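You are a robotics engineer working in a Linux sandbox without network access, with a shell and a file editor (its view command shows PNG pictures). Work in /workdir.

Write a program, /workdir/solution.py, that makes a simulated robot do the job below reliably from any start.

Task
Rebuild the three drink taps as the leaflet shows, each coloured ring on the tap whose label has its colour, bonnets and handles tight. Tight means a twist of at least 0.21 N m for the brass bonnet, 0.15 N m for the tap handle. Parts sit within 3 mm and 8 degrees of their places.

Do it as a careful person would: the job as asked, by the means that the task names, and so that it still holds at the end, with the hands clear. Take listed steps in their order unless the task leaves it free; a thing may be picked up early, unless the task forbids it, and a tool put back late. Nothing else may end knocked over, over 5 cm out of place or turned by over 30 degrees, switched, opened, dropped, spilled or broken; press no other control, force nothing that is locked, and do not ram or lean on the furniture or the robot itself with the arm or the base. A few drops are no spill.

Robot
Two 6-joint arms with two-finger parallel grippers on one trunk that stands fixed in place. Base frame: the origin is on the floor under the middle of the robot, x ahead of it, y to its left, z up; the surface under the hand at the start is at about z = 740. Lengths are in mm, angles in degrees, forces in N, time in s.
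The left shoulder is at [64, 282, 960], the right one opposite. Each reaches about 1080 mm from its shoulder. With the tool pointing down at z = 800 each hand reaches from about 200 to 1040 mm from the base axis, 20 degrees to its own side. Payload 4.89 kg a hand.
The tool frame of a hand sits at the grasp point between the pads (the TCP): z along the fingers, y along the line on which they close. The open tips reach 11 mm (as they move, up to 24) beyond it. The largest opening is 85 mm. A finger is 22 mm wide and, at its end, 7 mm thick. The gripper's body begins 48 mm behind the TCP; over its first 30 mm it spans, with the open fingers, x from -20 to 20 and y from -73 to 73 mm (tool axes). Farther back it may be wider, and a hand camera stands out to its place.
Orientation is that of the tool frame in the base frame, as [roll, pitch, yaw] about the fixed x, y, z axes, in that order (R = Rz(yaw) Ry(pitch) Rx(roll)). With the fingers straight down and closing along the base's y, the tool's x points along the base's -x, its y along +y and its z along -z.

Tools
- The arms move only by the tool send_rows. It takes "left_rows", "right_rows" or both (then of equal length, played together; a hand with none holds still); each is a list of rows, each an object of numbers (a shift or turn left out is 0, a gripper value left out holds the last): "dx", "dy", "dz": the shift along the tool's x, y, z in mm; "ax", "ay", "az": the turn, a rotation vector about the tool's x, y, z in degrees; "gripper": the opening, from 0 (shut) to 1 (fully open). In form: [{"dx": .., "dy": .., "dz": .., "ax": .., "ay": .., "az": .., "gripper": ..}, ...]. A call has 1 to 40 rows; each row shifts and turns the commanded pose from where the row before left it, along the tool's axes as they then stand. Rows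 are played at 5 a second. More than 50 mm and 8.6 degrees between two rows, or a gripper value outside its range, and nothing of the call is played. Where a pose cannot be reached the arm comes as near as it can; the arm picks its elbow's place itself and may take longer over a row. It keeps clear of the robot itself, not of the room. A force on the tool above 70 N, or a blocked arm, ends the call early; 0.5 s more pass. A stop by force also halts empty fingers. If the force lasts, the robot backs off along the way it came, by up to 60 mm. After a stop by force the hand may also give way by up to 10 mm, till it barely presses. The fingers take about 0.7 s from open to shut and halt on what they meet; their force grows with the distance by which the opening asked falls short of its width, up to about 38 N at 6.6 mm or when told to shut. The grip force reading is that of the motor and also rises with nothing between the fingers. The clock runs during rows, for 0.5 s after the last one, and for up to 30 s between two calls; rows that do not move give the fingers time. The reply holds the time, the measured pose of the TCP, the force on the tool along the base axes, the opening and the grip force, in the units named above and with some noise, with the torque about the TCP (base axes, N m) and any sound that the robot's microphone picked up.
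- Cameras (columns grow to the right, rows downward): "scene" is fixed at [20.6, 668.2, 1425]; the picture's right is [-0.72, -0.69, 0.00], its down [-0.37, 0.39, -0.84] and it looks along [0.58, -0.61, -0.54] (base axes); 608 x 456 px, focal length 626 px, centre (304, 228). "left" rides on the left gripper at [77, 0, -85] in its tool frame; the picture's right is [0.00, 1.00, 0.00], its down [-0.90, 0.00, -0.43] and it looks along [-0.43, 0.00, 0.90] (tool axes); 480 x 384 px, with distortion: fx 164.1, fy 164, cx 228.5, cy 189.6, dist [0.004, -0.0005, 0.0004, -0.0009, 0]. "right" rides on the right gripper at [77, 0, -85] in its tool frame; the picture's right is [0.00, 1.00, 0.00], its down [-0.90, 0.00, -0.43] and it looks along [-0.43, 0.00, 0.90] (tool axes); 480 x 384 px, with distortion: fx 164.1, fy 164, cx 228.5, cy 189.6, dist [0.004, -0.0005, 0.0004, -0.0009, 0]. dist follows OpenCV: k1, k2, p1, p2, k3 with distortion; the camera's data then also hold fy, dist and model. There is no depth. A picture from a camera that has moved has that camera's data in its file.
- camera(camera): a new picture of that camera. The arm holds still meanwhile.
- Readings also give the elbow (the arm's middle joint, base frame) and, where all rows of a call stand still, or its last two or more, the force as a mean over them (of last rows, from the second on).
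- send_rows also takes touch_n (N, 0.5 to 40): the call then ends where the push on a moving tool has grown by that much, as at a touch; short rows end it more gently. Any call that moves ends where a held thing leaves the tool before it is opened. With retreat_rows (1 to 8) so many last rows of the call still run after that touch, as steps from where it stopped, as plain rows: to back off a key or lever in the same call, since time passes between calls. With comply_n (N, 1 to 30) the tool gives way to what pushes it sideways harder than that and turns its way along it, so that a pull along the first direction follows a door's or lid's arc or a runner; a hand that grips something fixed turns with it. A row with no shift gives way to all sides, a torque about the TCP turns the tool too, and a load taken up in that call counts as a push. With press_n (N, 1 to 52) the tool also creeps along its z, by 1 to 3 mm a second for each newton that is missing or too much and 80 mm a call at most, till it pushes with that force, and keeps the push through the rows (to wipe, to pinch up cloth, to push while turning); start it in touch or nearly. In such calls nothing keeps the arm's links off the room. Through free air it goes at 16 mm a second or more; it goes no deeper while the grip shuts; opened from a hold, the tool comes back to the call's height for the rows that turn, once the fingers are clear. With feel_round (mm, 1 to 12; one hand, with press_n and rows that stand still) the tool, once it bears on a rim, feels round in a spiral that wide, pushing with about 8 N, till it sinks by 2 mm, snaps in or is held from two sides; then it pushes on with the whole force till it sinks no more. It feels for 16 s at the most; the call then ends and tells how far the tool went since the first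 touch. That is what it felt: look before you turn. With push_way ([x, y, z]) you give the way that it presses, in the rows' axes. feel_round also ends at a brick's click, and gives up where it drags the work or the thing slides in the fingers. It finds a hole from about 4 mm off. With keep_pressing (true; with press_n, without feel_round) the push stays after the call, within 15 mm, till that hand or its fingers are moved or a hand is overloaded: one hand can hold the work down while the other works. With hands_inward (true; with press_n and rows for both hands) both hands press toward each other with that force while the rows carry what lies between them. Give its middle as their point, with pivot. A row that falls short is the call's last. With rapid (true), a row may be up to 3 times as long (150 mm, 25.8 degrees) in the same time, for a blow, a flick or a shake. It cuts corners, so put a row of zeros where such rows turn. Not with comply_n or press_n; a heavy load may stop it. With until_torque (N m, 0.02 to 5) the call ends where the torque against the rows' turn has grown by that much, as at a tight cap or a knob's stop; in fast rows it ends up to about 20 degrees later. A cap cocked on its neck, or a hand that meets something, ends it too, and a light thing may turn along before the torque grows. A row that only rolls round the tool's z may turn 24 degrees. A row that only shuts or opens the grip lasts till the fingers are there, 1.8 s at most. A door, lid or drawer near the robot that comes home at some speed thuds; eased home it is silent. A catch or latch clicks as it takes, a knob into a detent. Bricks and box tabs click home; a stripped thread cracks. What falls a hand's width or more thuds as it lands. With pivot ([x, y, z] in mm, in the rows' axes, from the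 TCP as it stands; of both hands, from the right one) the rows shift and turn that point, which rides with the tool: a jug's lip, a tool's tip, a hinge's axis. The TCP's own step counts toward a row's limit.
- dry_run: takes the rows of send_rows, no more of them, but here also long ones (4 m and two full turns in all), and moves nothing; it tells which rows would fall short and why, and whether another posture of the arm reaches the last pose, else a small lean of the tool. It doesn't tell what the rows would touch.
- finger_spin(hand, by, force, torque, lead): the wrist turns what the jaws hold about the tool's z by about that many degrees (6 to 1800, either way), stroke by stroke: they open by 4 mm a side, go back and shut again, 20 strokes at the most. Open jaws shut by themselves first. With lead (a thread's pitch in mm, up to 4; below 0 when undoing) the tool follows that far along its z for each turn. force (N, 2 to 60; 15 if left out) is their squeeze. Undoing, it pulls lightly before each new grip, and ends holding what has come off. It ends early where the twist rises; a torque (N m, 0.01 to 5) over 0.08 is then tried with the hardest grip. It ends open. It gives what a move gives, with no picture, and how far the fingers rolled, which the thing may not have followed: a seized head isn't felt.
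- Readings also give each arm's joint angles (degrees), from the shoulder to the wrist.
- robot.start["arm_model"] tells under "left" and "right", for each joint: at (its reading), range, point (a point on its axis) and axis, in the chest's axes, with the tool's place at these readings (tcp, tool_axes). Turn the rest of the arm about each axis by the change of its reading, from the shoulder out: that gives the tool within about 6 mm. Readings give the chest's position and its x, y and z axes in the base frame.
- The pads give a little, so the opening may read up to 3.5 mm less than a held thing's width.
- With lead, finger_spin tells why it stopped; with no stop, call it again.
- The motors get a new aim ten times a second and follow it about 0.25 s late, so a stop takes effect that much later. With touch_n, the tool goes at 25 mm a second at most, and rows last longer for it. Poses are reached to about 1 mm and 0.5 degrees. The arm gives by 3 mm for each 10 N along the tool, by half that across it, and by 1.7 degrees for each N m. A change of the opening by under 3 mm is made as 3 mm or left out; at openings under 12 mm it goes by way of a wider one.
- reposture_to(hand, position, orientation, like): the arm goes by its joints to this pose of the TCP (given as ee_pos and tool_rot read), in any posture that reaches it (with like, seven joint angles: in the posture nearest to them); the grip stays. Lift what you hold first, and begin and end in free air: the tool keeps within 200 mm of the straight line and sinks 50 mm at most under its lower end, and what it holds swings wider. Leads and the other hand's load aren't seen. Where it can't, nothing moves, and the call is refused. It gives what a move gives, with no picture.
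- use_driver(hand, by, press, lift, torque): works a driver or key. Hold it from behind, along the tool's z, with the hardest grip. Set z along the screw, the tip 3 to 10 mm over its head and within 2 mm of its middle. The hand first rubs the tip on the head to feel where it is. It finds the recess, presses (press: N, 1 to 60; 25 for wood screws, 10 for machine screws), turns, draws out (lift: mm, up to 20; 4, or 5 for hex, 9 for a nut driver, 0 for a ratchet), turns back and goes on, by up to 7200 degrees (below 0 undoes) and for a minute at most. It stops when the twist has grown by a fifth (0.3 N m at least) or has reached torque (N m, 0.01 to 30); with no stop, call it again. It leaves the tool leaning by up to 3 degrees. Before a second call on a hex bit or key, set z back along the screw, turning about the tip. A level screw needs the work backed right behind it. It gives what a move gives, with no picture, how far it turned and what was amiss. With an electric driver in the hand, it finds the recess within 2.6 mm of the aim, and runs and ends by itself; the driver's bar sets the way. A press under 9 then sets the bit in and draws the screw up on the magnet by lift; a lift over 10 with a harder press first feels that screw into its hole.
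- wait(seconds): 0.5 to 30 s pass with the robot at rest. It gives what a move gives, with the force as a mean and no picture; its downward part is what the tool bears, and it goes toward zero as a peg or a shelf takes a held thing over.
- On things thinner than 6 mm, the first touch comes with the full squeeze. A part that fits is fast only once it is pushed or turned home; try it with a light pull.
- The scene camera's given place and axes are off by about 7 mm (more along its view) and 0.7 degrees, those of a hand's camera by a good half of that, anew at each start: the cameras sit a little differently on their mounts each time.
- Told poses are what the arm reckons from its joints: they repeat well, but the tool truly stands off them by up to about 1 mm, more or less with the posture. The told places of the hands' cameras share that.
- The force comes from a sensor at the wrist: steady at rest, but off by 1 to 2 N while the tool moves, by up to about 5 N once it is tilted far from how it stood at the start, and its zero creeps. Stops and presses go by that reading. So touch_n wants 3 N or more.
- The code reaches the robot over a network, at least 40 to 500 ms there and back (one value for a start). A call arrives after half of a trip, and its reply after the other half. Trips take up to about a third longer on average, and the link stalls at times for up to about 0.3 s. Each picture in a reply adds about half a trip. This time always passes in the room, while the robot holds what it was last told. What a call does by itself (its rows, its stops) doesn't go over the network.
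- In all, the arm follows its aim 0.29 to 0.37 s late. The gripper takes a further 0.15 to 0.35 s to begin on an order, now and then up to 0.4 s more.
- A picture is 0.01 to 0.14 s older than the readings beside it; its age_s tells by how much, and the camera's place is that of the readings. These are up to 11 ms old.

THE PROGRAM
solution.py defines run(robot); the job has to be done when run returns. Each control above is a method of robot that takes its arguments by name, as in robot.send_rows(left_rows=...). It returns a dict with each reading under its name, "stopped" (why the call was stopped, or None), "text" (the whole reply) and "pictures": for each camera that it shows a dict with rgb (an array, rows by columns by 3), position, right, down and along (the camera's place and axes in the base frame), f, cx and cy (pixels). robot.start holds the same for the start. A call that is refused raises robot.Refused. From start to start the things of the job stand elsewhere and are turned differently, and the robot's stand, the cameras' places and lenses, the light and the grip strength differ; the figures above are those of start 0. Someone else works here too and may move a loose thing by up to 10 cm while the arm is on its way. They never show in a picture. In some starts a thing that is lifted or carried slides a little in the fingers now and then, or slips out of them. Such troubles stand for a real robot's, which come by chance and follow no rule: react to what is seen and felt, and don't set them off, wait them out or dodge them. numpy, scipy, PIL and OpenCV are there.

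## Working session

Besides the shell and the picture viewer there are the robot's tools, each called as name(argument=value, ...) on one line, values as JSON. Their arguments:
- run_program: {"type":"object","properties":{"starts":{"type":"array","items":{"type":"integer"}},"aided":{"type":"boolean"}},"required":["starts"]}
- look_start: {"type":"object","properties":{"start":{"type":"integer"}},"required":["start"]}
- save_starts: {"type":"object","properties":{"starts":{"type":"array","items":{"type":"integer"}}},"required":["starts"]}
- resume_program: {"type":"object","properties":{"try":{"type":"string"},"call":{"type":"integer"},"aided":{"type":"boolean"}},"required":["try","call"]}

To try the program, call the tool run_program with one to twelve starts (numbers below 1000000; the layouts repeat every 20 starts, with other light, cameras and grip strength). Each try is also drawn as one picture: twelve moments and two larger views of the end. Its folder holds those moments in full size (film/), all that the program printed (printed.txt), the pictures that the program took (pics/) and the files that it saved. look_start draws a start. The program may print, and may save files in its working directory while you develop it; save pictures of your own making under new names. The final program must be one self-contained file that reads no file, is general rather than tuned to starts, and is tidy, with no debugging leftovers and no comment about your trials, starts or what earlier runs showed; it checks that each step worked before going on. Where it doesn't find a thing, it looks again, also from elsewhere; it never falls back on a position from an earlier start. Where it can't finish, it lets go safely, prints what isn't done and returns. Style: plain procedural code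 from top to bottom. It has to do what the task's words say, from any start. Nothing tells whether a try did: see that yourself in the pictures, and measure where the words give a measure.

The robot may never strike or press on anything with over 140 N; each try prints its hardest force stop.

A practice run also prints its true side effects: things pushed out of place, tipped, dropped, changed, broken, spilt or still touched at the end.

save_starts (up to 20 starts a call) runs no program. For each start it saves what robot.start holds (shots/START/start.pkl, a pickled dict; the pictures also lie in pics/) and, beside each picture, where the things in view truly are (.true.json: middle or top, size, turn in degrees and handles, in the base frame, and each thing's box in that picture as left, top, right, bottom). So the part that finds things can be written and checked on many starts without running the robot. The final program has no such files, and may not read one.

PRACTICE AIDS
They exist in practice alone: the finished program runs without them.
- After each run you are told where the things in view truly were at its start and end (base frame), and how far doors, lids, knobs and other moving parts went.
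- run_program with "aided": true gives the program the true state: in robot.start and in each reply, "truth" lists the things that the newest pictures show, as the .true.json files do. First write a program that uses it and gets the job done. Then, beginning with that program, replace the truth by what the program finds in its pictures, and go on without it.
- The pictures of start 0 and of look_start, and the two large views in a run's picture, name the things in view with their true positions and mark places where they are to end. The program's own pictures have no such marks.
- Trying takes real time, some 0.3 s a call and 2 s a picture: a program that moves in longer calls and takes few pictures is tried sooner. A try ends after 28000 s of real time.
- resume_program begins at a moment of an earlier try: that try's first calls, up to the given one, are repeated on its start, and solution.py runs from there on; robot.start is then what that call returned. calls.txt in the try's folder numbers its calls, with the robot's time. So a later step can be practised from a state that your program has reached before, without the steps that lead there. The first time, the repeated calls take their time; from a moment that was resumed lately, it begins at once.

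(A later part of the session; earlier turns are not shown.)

View /workdir/v/all_scene1.png

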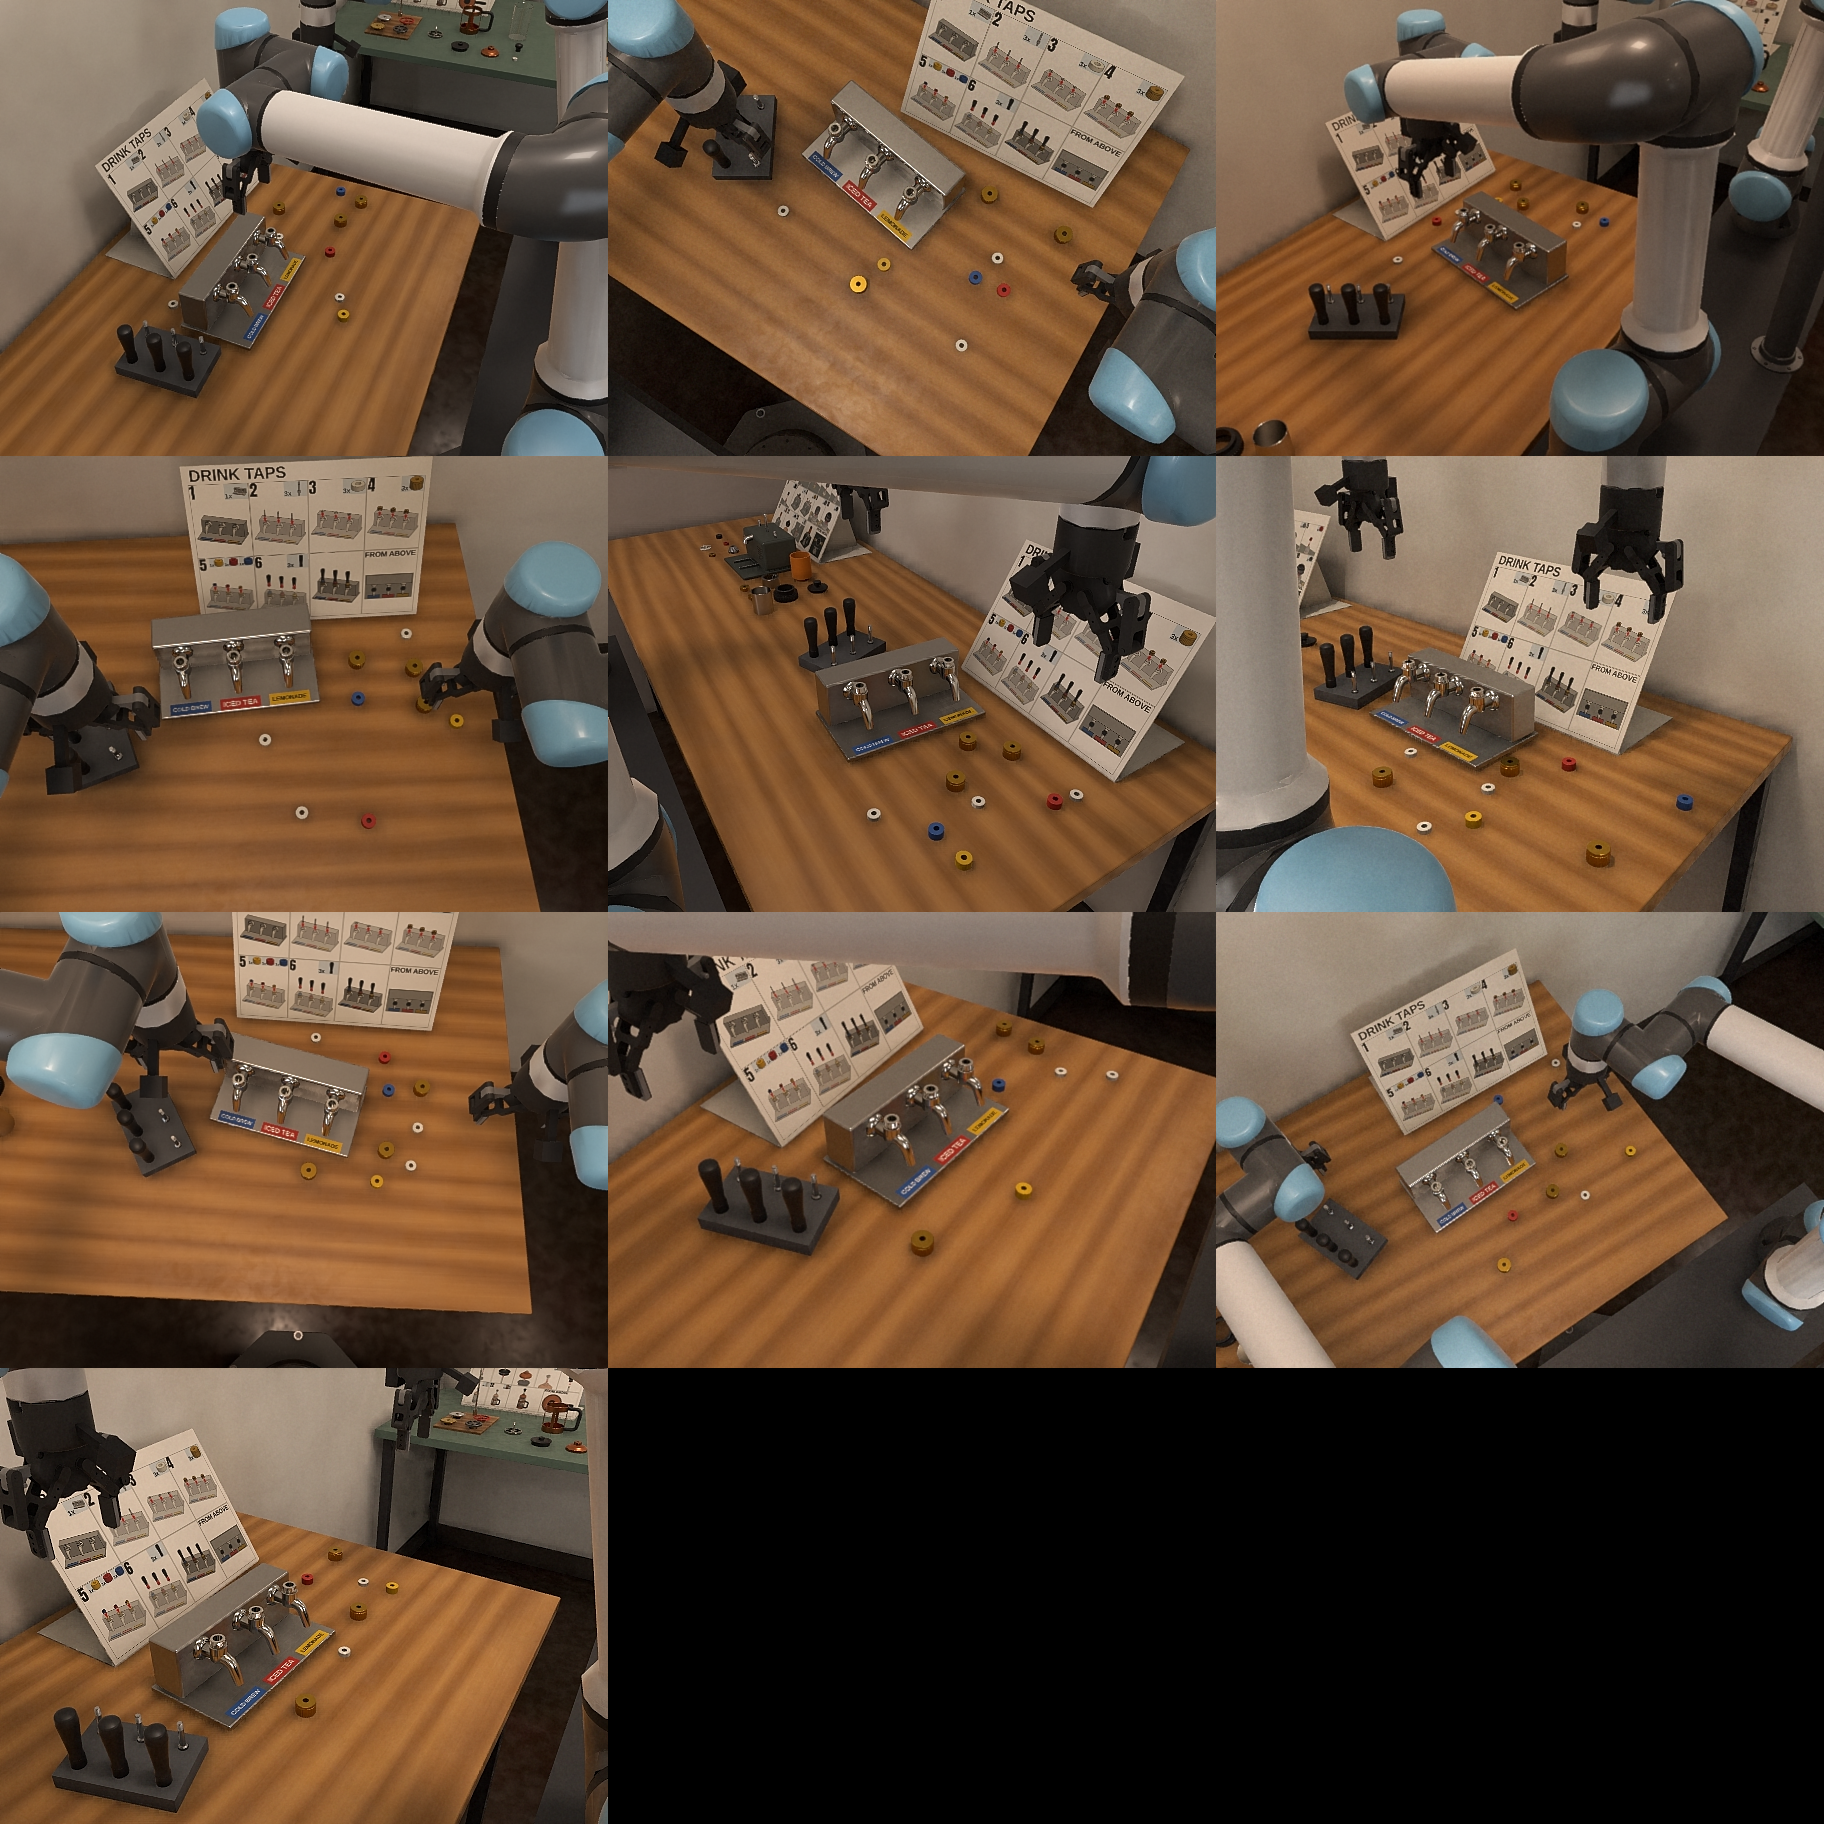

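View /workdir/v/all_left0.png

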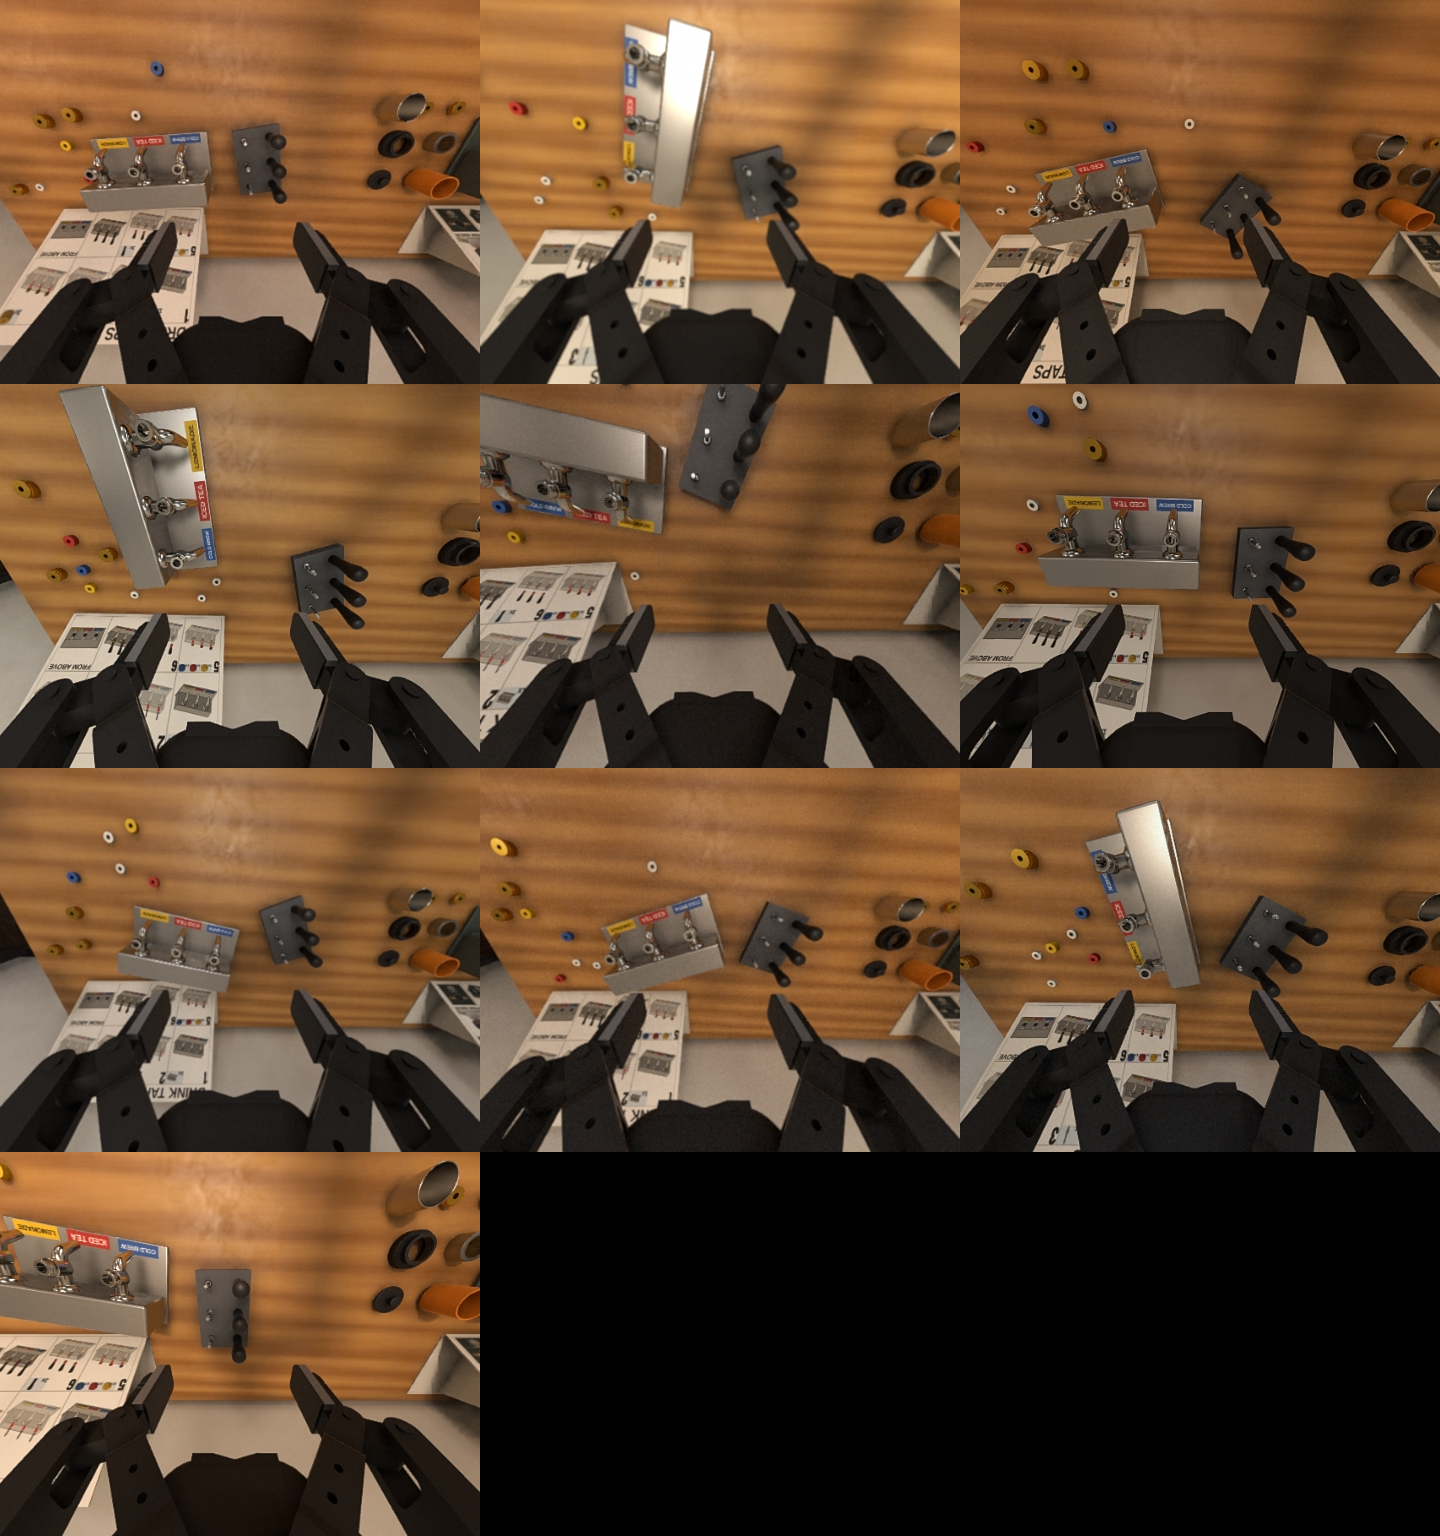

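```bash
cd /workdir; mkdir -p dev; cat > dev/base.py <<'EOF'
import numpy as np, pickle, cv2
from scipy.spatial.transform import Rotation as Rot
def pose(r,h):
    return np.array(r[h+'_ee_pos'],float), Rot.from_euler('xyz',r[h+'_tool_rot'],degrees=True)
def down(yaw=0,pitch=0):
    return Rot.from_euler('z',yaw,degrees=True)*Rot.from_euler('y',pitch,degrees=True)*Rot.from_euler('y',180,degrees=True)
class Arm:
    def __init__(s,robot,h):
        s.robot=robot; s.h=h; s.r=robot.start; s.p,s.R=pose(robot.start,h)
    def rows(s,p,R,step=45,astep=8,g=None):
        p=np.array(p,float)
        rv=(s.R.inv()*R).as_rotvec(degrees=True)
        n=int(max(1,np.ceil(np.linalg.norm(p-s.p)/step),np.ceil(np.linalg.norm(rv)/astep)))
        rows=[];Rc=s.R
        for i in range(n):
            d=Rc.inv().apply((p-s.p)/n)
            row=dict(dx=d[0],dy=d[1],dz=d[2],ax=rv[0]/n,ay=rv[1]/n,az=rv[2]/n)
            row={k:float(v) for k,v in row.items()}
            if g is not None: row['gripper']=g
            rows.append(row); Rc=Rc*Rot.from_rotvec(rv/n,degrees=True)
        return rows
    def go(s,p,R=None,step=45,g=None,**kw):
        R=s.R if R is None else R
        rows=s.rows(p,R,step=step,g=g)
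        for i in range(0,len(rows),40):
            s.r=s.robot.send_rows(**{s.h+'_rows':rows[i:i+40]},**kw)
        s.p=np.array(p,float); s.R=R
        if s.r['stopped'] or kw: s.p,s.R=pose(s.r,s.h)
        print(s.h,'go',np.round(p,1),'->',s.r[s.h+'_ee_pos'],s.r[s.h+'_tool_rot'],s.r[s.h+'_contact_force'],s.r[s.h+'_width'],s.r['stopped'],list(s.r['pictures']),s.r['time_s'])
        return s.r
    def grip(s,w):
        s.r=s.robot.send_rows(**{s.h+'_rows':[{'gripper':w/85.}]})
        print(s.h,'grip',w,s.r[s.h+'_ee_pos'],s.r[s.h+'_width'],s.r[s.h+'_finger_force'],s.r[s.h+'_contact_force'],s.r['stopped'],s.r['time_s'])
    def pic(s,cam=None):
        r=s.robot.camera(camera=cam or s.h); return r
EOF
cat > dev/e1.py <<'EOF'
def run(robot):
    L=Arm(robot,'left'); R=Arm(robot,'right')
    print([t for t in robot.start['truth']])
    r=L.go([620,250,1000]); print(r['text']); print(r.keys())
    r=L.pic(); print(r['text'])
    for p,y,pi in [([700,60,980],0,-60),([720,-40,930],0,-70),([720,60,930],0,-70),([720,60,880],0,-70),([740,-60,900],0,-70)]:
        L.go(p,down(y,pi)); L.pic()
    L.go([640,193,980],down())
    for p in [[640,193,900],[640,193,875],[640,103,875],[660,103,875]]:
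        L.go(p,down()); L.pic()
    L.go([640,103,950],down())
    L.go([584,310,950],down(90));L.pic()
    L.go([584,310,900],down(90));L.pic()
    L.go([500,330,900],down(0));
    L.go([540,330,830],down(0,-45));L.pic()
    L.go([500,330,900],down(0));
    L.go([441,145,800],down(0));L.pic()
    L.go([441,145,1000],down(0));L.pic('scene')
EOF
cat dev/base.py dev/e1.py > solution.py
python3 -c "
import pickle,cv2,numpy as np
s=pickle.load(open('shots/13/start.pkl','rb'))['pictures']['scene']['rgb']
cv2.imwrite('v/s0.png',cv2.resize(s[0:270,140:440,::-1],None,fx=4.5,fy=4.5,interpolation=cv2.INTER_CUBIC))
"
```

```text
(no output)
```

View /workdir/v/s0.png

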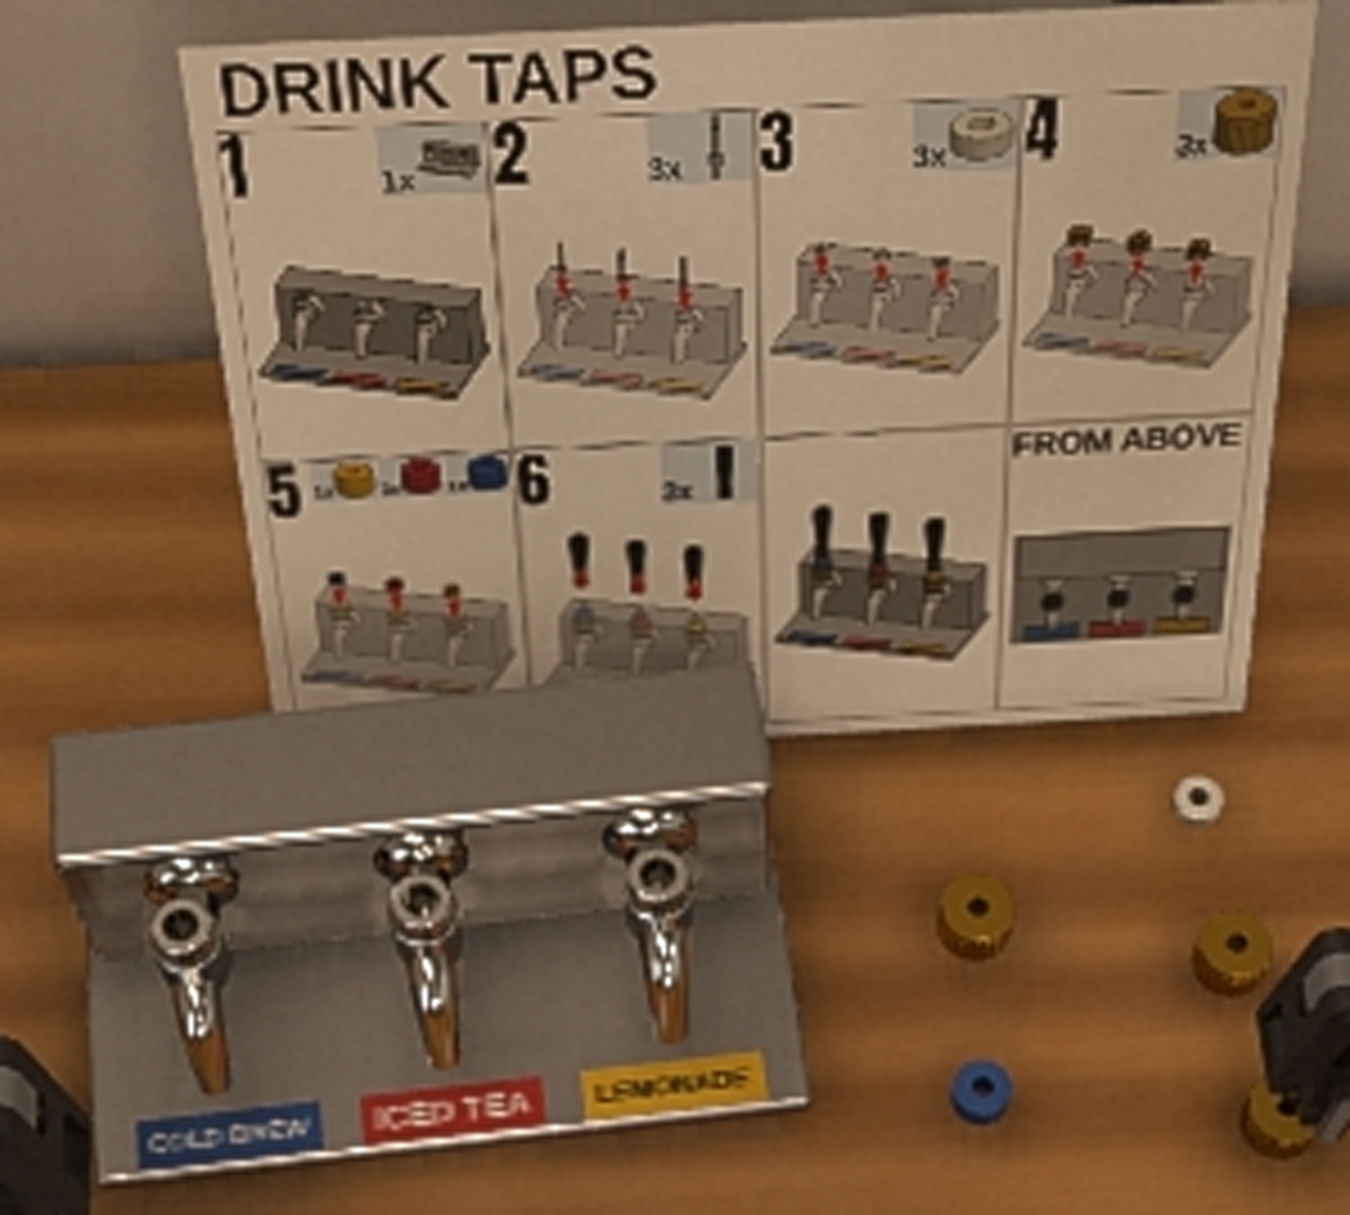

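run_program(starts=[0], aided=true)

```text
start 0: the program ran to its end; ended at 36 s after 34 calls; force stops 0; side effects: none; picture: runs/002_start0/film.png
truly, at the start (base frame, mm): tap head middle [653.0, 103.0, 796.0], turned -86.0 degrees; tap lever middle [584.0, 330.0, 777.0], turned -81.0 degrees; nylon bush middle [580.0, -323.0, 744.0], turned -110.0 degrees; blue ring middle [441.0, 145.0, 747.0], turned 56.0 degrees; tap lever middle [643.0, 340.0, 777.0], turned -81.0 degrees; nylon bush middle [714.0, -236.0, 744.0], turned 24.0 degrees; red ring middle [688.0, -85.0, 747.0], turned -43.0 degrees; tap lever middle [703.0, 349.0, 777.0], turned -81.0 degrees; nylon bush middle [530.0, 78.0, 744.0], turned -54.0 degrees; yellow ring middle [598.0, -109.0, 747.0], turned 36.0 degrees; brass bonnet middle [529.0, -66.0, 750.0], turned -173.0 degrees; tap handle middle [575.0, 389.0, 810.0], turned 99.0 degrees; brass bonnet middle [720.0, -292.0, 750.0], turned 48.0 degrees; tap handle middle [634.0, 399.0, 810.0], turned 99.0 degrees; brass bonnet middle [542.0, -137.0, 750.0], turned -3.0 degrees; tap handle middle [693.0, 409.0, 810.0], turned 99.0 degrees
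truly, at the end (base frame, mm): tap head middle [653.0, 103.0, 796.0], turned -86.0 degrees; tap lever middle [584.0, 330.0, 777.0], turned -81.0 degrees; nylon bush middle [580.0, -323.0, 744.0], turned -110.0 degrees; blue ring middle [441.0, 145.0, 747.0], turned 56.0 degrees; tap lever middle [643.0, 340.0, 777.0], turned -81.0 degrees; nylon bush middle [714.0, -236.0, 744.0], turned 24.0 degrees; red ring middle [688.0, -85.0, 747.0], turned -43.0 degrees; tap lever middle [703.0, 349.0, 777.0], turned -81.0 degrees; nylon bush middle [530.0, 78.0, 744.0], turned -54.0 degrees; yellow ring middle [598.0, -109.0, 747.0], turned 36.0 degrees; brass bonnet middle [529.0, -66.0, 750.0], turned -173.0 degrees; tap handle middle [575.0, 389.0, 810.0], turned 99.0 degrees; brass bonnet middle [720.0, -292.0, 750.0], turned 48.0 degrees; tap handle middle [634.0, 399.0, 810.0], turned 99.0 degrees; brass bonnet middle [542.0, -137.0, 750.0], turned -3.0 degrees; tap handle middle [693.0, 409.0, 810.0], turned 99.0 degrees
lbow: [50.0, -414.0, 1385.0]
left joints allow a turn about the tool's z of: [170.0, -170.0]
chest position: [0.1, 0.2, 960.0]
chest axes: [[1.0, -0.0001, 0.0], [0.0001, 1.0, 0.0], [0.0, 0.0, 1.0]]
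dict_keys(['stopped', 'text', 'time_s', 'left_ee_pos', 'left_tool_rot', 'left_contact_force', 'left_moment', 'left_width', 'left_finger_force', 'left_joint angles', 'left_elbow', 'right_ee_pos', 'right_tool_rot', 'right_contact_force', 'right_moment', 'right_width', 'right_finger_force', 'right_joint angles', 'right_elbow', "left joints allow a turn about the tool's z of", 'chest position', 'chest axes', 'truth', 'pictures'])
taken
left go [700  60 980] -> [700.2, 59.5, 980.2] [180.0, 59.7, -179.7] [2.7, 0.8, -0.9] 85.2 None [] 3.7
left go [720 -40 930] -> [720.0, -40.6, 929.7] [-179.7, 69.8, -179.5] [2.2, 1.0, -1.2] 85.2 None [] 5.2
left go [720  60 930] -> [720.3, 60.2, 929.8] [-179.5, 69.9, -179.4] [2.2, 0.4, -1.4] 85.2 None [] 6.6
left go [720  60 880] -> [720.2, 59.6, 879.3] [-179.7, 69.9, -179.5] [2.3, 0.5, -1.2] 85.2 None [] 8.0
left go [740 -60 900] -> [739.9, -60.1, 899.8] [-179.9, 69.8, -179.5] [2.2, 1.1, -1.8] 85.2 None [] 9.3
left go [640 193 980] -> [641.2, 193.1, 979.3] [-180.0, 0.1, -179.9] [-0.3, -0.2, 0.0] 85.2 None [] 12.8
left go [640 193 900] -> [640.2, 192.5, 899.8] [-180.0, 0.1, -179.9] [0.0, -0.4, 0.0] 85.2 None [] 14.8
left go [640 193 875] -> [640.2, 192.5, 875.1] [-180.0, 0.1, -179.9] [-0.3, 0.0, 0.4] 85.2 None [] 15.7
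left go [640 103 875] -> [640.5, 103.6, 875.0] [-180.0, 0.1, -179.9] [-0.5, 0.2, -0.2] 85.2 None [] 17.8
left go [660 103 875] -> [660.1, 102.7, 875.2] [-180.0, 0.1, -179.9] [-0.4, 0.2, 0.0] 85.2 None [] 19.6
left go [640 103 950] -> [640.0, 102.5, 950.4] [-180.0, 0.2, -179.9] [0.2, 0.2, -0.6] 85.2 None [] 20.9
left go [584 310 950] -> [583.7, 309.2, 950.0] [179.7, -0.1, -90.1] [-0.1, -0.7, -0.3] 85.2 None [] 24.0
left go [584 310 900] -> [584.2, 309.1, 899.8] [179.7, -0.1, -90.0] [0.1, -0.3, 0.8] 85.2 None [] 25.2
left go [500 330 900] -> [500.2, 329.9, 900.4] [-179.9, 0.0, 179.9] [0.3, -0.4, 0.1] 85.2 None [] 28.4
left go [540 330 830] -> [539.5, 328.7, 830.9] [179.7, 44.7, 179.8] [1.8, 0.3, -0.2] 85.2 None [] 30.2
left go [500 330 900] -> [499.7, 329.4, 900.3] [179.8, 0.2, 179.9] [0.2, 0.0, -0.6] 85.2 None [] 32.2
left go [441 145 800] -> [441.0, 143.8, 799.9] [179.9, 0.0, 180.0] [0.1, 0.6, 0.0] 85.2 None [] 33.9
left go [ 441  145 1000] -> [440.3, 144.4, 1001.1] [-179.8, 0.1, 180.0] [0.0, 0.2, -0.1] 85.2 None [] 35.7
```

```bash
cd /workdir; ls runs/* runs/002_start0/pics; head -c 1500 runs/002_start0/calls.txt; cat > dev/mont.py <<'EOF'
import sys,cv2,numpy as np
def mont(files,out,cols=3,scale=1.0,crop=None,label=True):
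    ims=[]
    for f in files:
        im=cv2.imread(f) if isinstance(f,str) else f
        if crop: im=im[crop[1]:crop[3],crop[0]:crop[2]]
        im=cv2.resize(im,None,fx=scale,fy=scale,interpolation=cv2.INTER_CUBIC)
        if label and isinstance(f,str): cv2.putText(im,f.split('/')[-1][:-4],(3,14),0,0.5,(0,255,0),1)
        ims.append(im)
    h=max(i.shape[0] for i in ims);w=max(i.shape[1] for i in ims)
    rows=-(-len(ims)//cols)
    M=np.zeros((rows*h,cols*w,3),np.uint8)
    for k,i in enumerate(ims): M[k//cols*h:k//cols*h+i.shape[0],k%cols*w:k%cols*w+i.shape[1]]=i
    cv2.imwrite(out,M)
if __name__=='__main__':
    a=sys.argv
    crop=None if a[4]=='-' else [int(x) for x in a[4].split(',')]
    mont(a[5:],a[1],int(a[2]),float(a[3]),crop)
EOF
python3 dev/mont.py v/m.png 4 1 - runs/002_start0/pics/*left.png
```

```text
runs/002_start0:
calls.txt
film
film.png
pics
printed.txt
solution.py

runs/002_start0/pics:
000_left.json
000_left.png
000_right.json
000_right.png
000_scene.json
000_scene.png
002_left.json
002_left.png
004_left.json
004_left.png
007_left.json
007_left.png
009_left.json
009_left.png
011_left.json
011_left.png
013_left.json
013_left.png
017_left.json
017_left.png
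019_left.json
019_left.png
021_left.json
021_left.png
024_left.json
024_left.png
028_left.json
028_left.png
030_left.json
030_left.png
034_left.json
034_left.png
037_left.json
037_left.png
040_scene.json
040_scene.png
1 1.3 s send_rows
2 1.3 s camera
3 3.7 s send_rows
4 3.7 s camera
5 5.2 s send_rows
6 5.3 s camera
7 6.6 s send_rows
8 6.8 s camera
9 8.0 s send_rows
10 8.0 s camera
11 9.3 s send_rows
12 9.4 s camera
13 12.8 s send_rows
14 14.8 s send_rows
15 14.8 s camera
16 15.7 s send_rows
17 15.8 s camera
18 17.8 s send_rows
19 17.9 s camera
20 19.6 s send_rows
21 19.8 s camera
22 20.9 s send_rows
23 24.0 s send_rows
24 24.0 s camera
25 25.2 s send_rows
26 25.2 s camera
27 28.4 s send_rows
28 30.2 s send_rows
29 30.3 s camera
30 32.2 s send_rows
31 33.9 s send_rows
32 34.0 s camera
33 35.7 s send_rows
34 35.8 s camera
```

View /workdir/v/m.png

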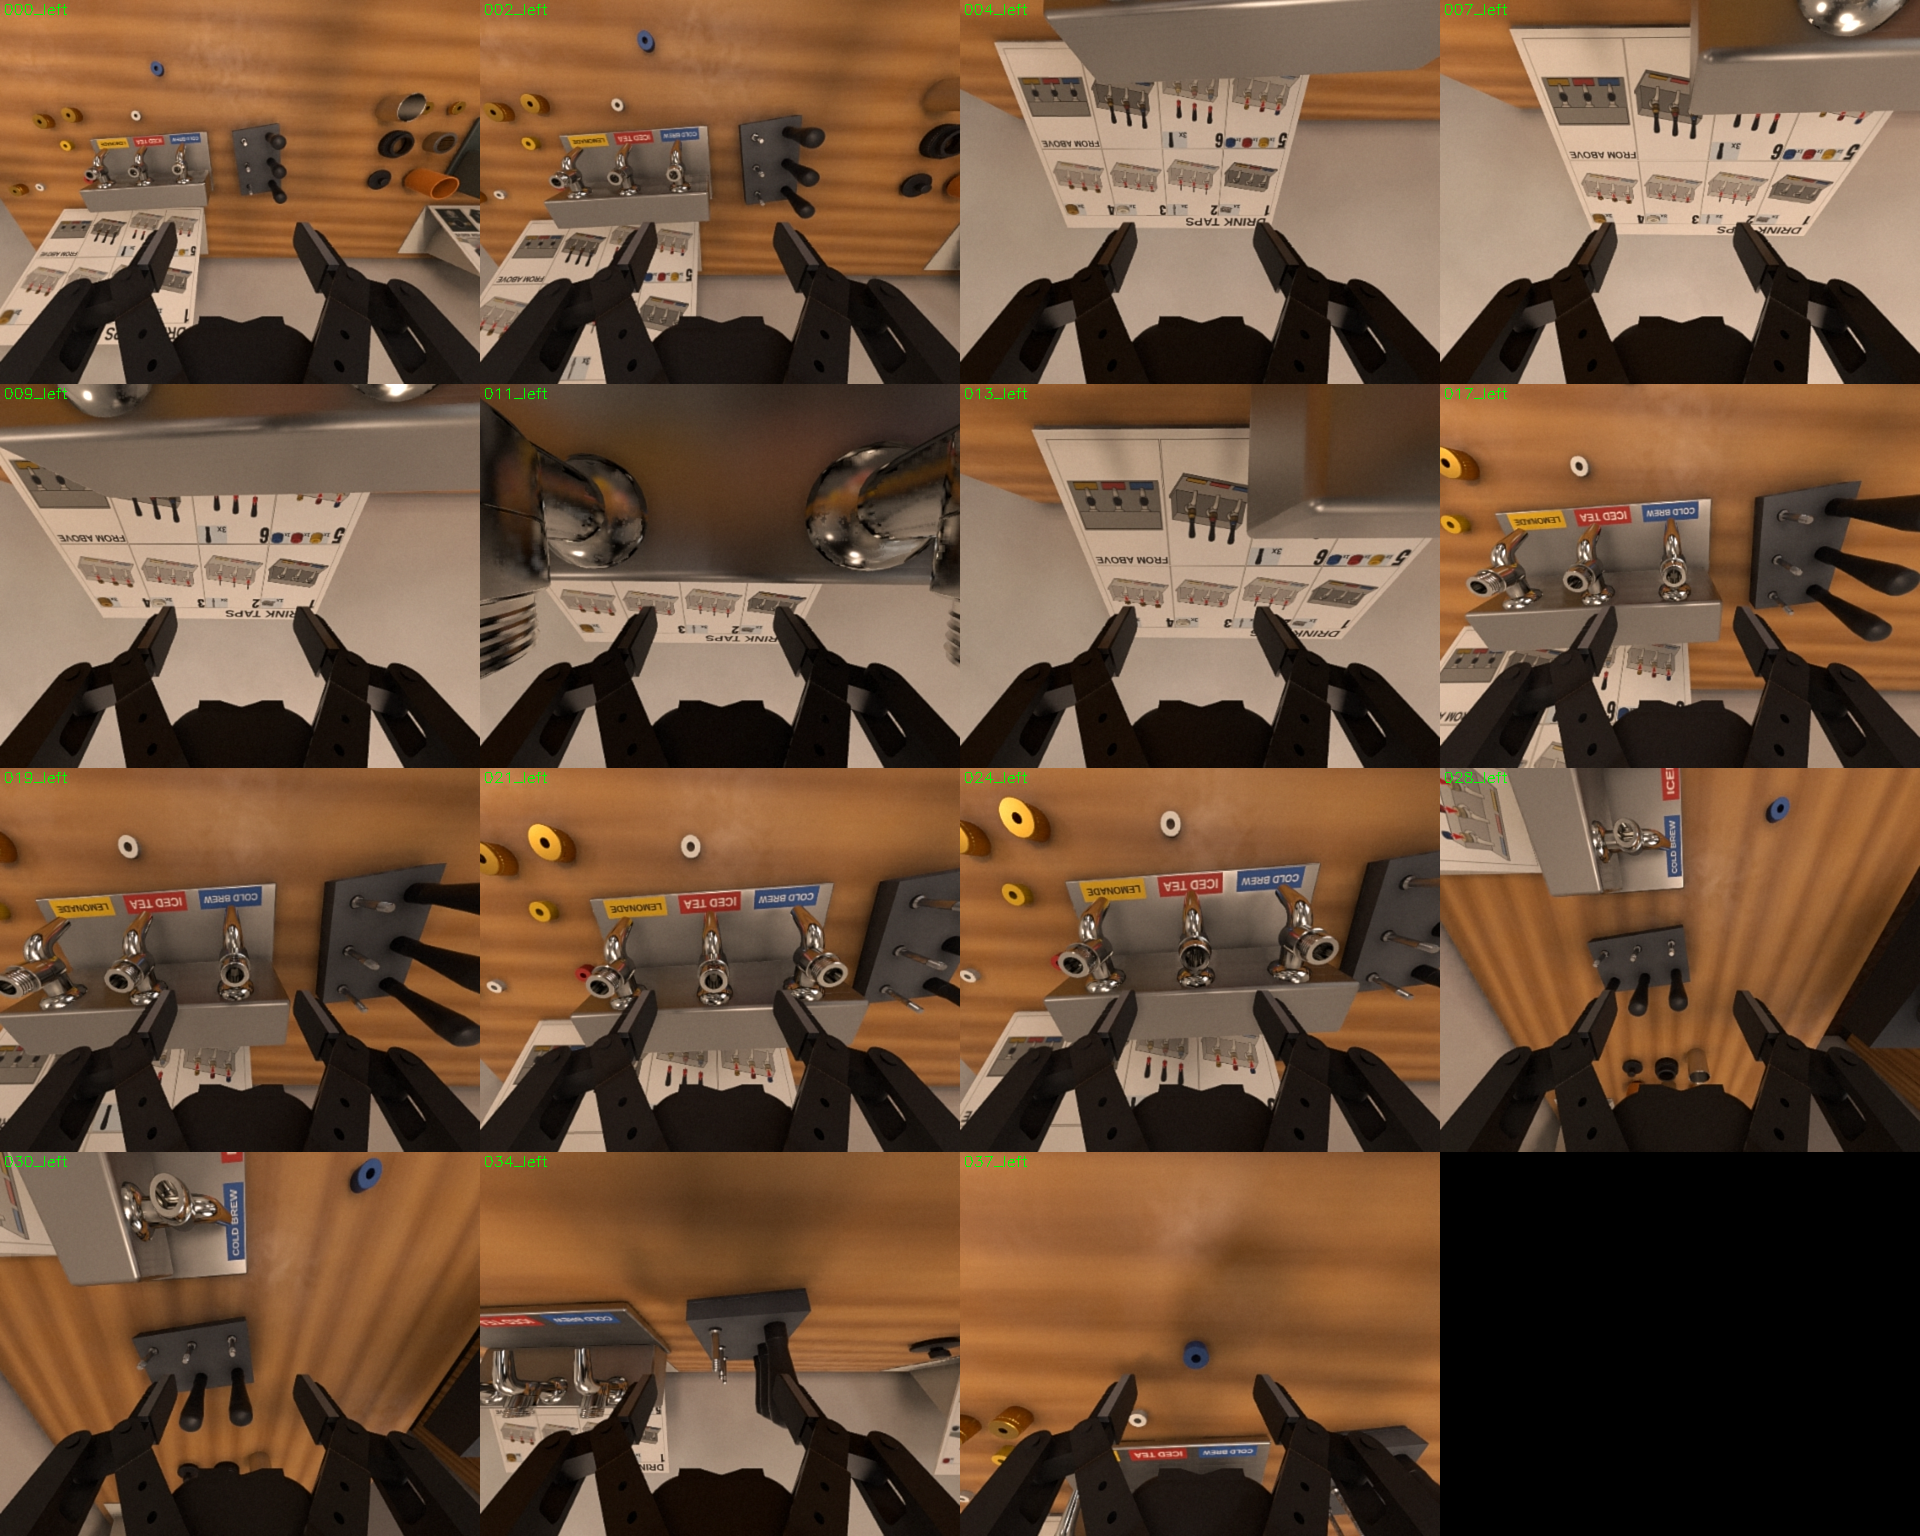

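```bash
cd /workdir; python3 - <<'EOF'
import cv2,sys
sys.path.insert(0,'dev')
from mont import mont
P='runs/002_start0/pics/'
def c(n,x0,y0,x1,y1,s): return cv2.resize(cv2.imread(P+n+'_left.png')[y0:y1,x0:x1],None,fx=s,fy=s,interpolation=cv2.INTER_CUBIC)
mont([c('024',80,90,400,250,5),c('019',160,100,480,260,5)],'v/m.png',1)
EOF
```

```text
(no output)
```

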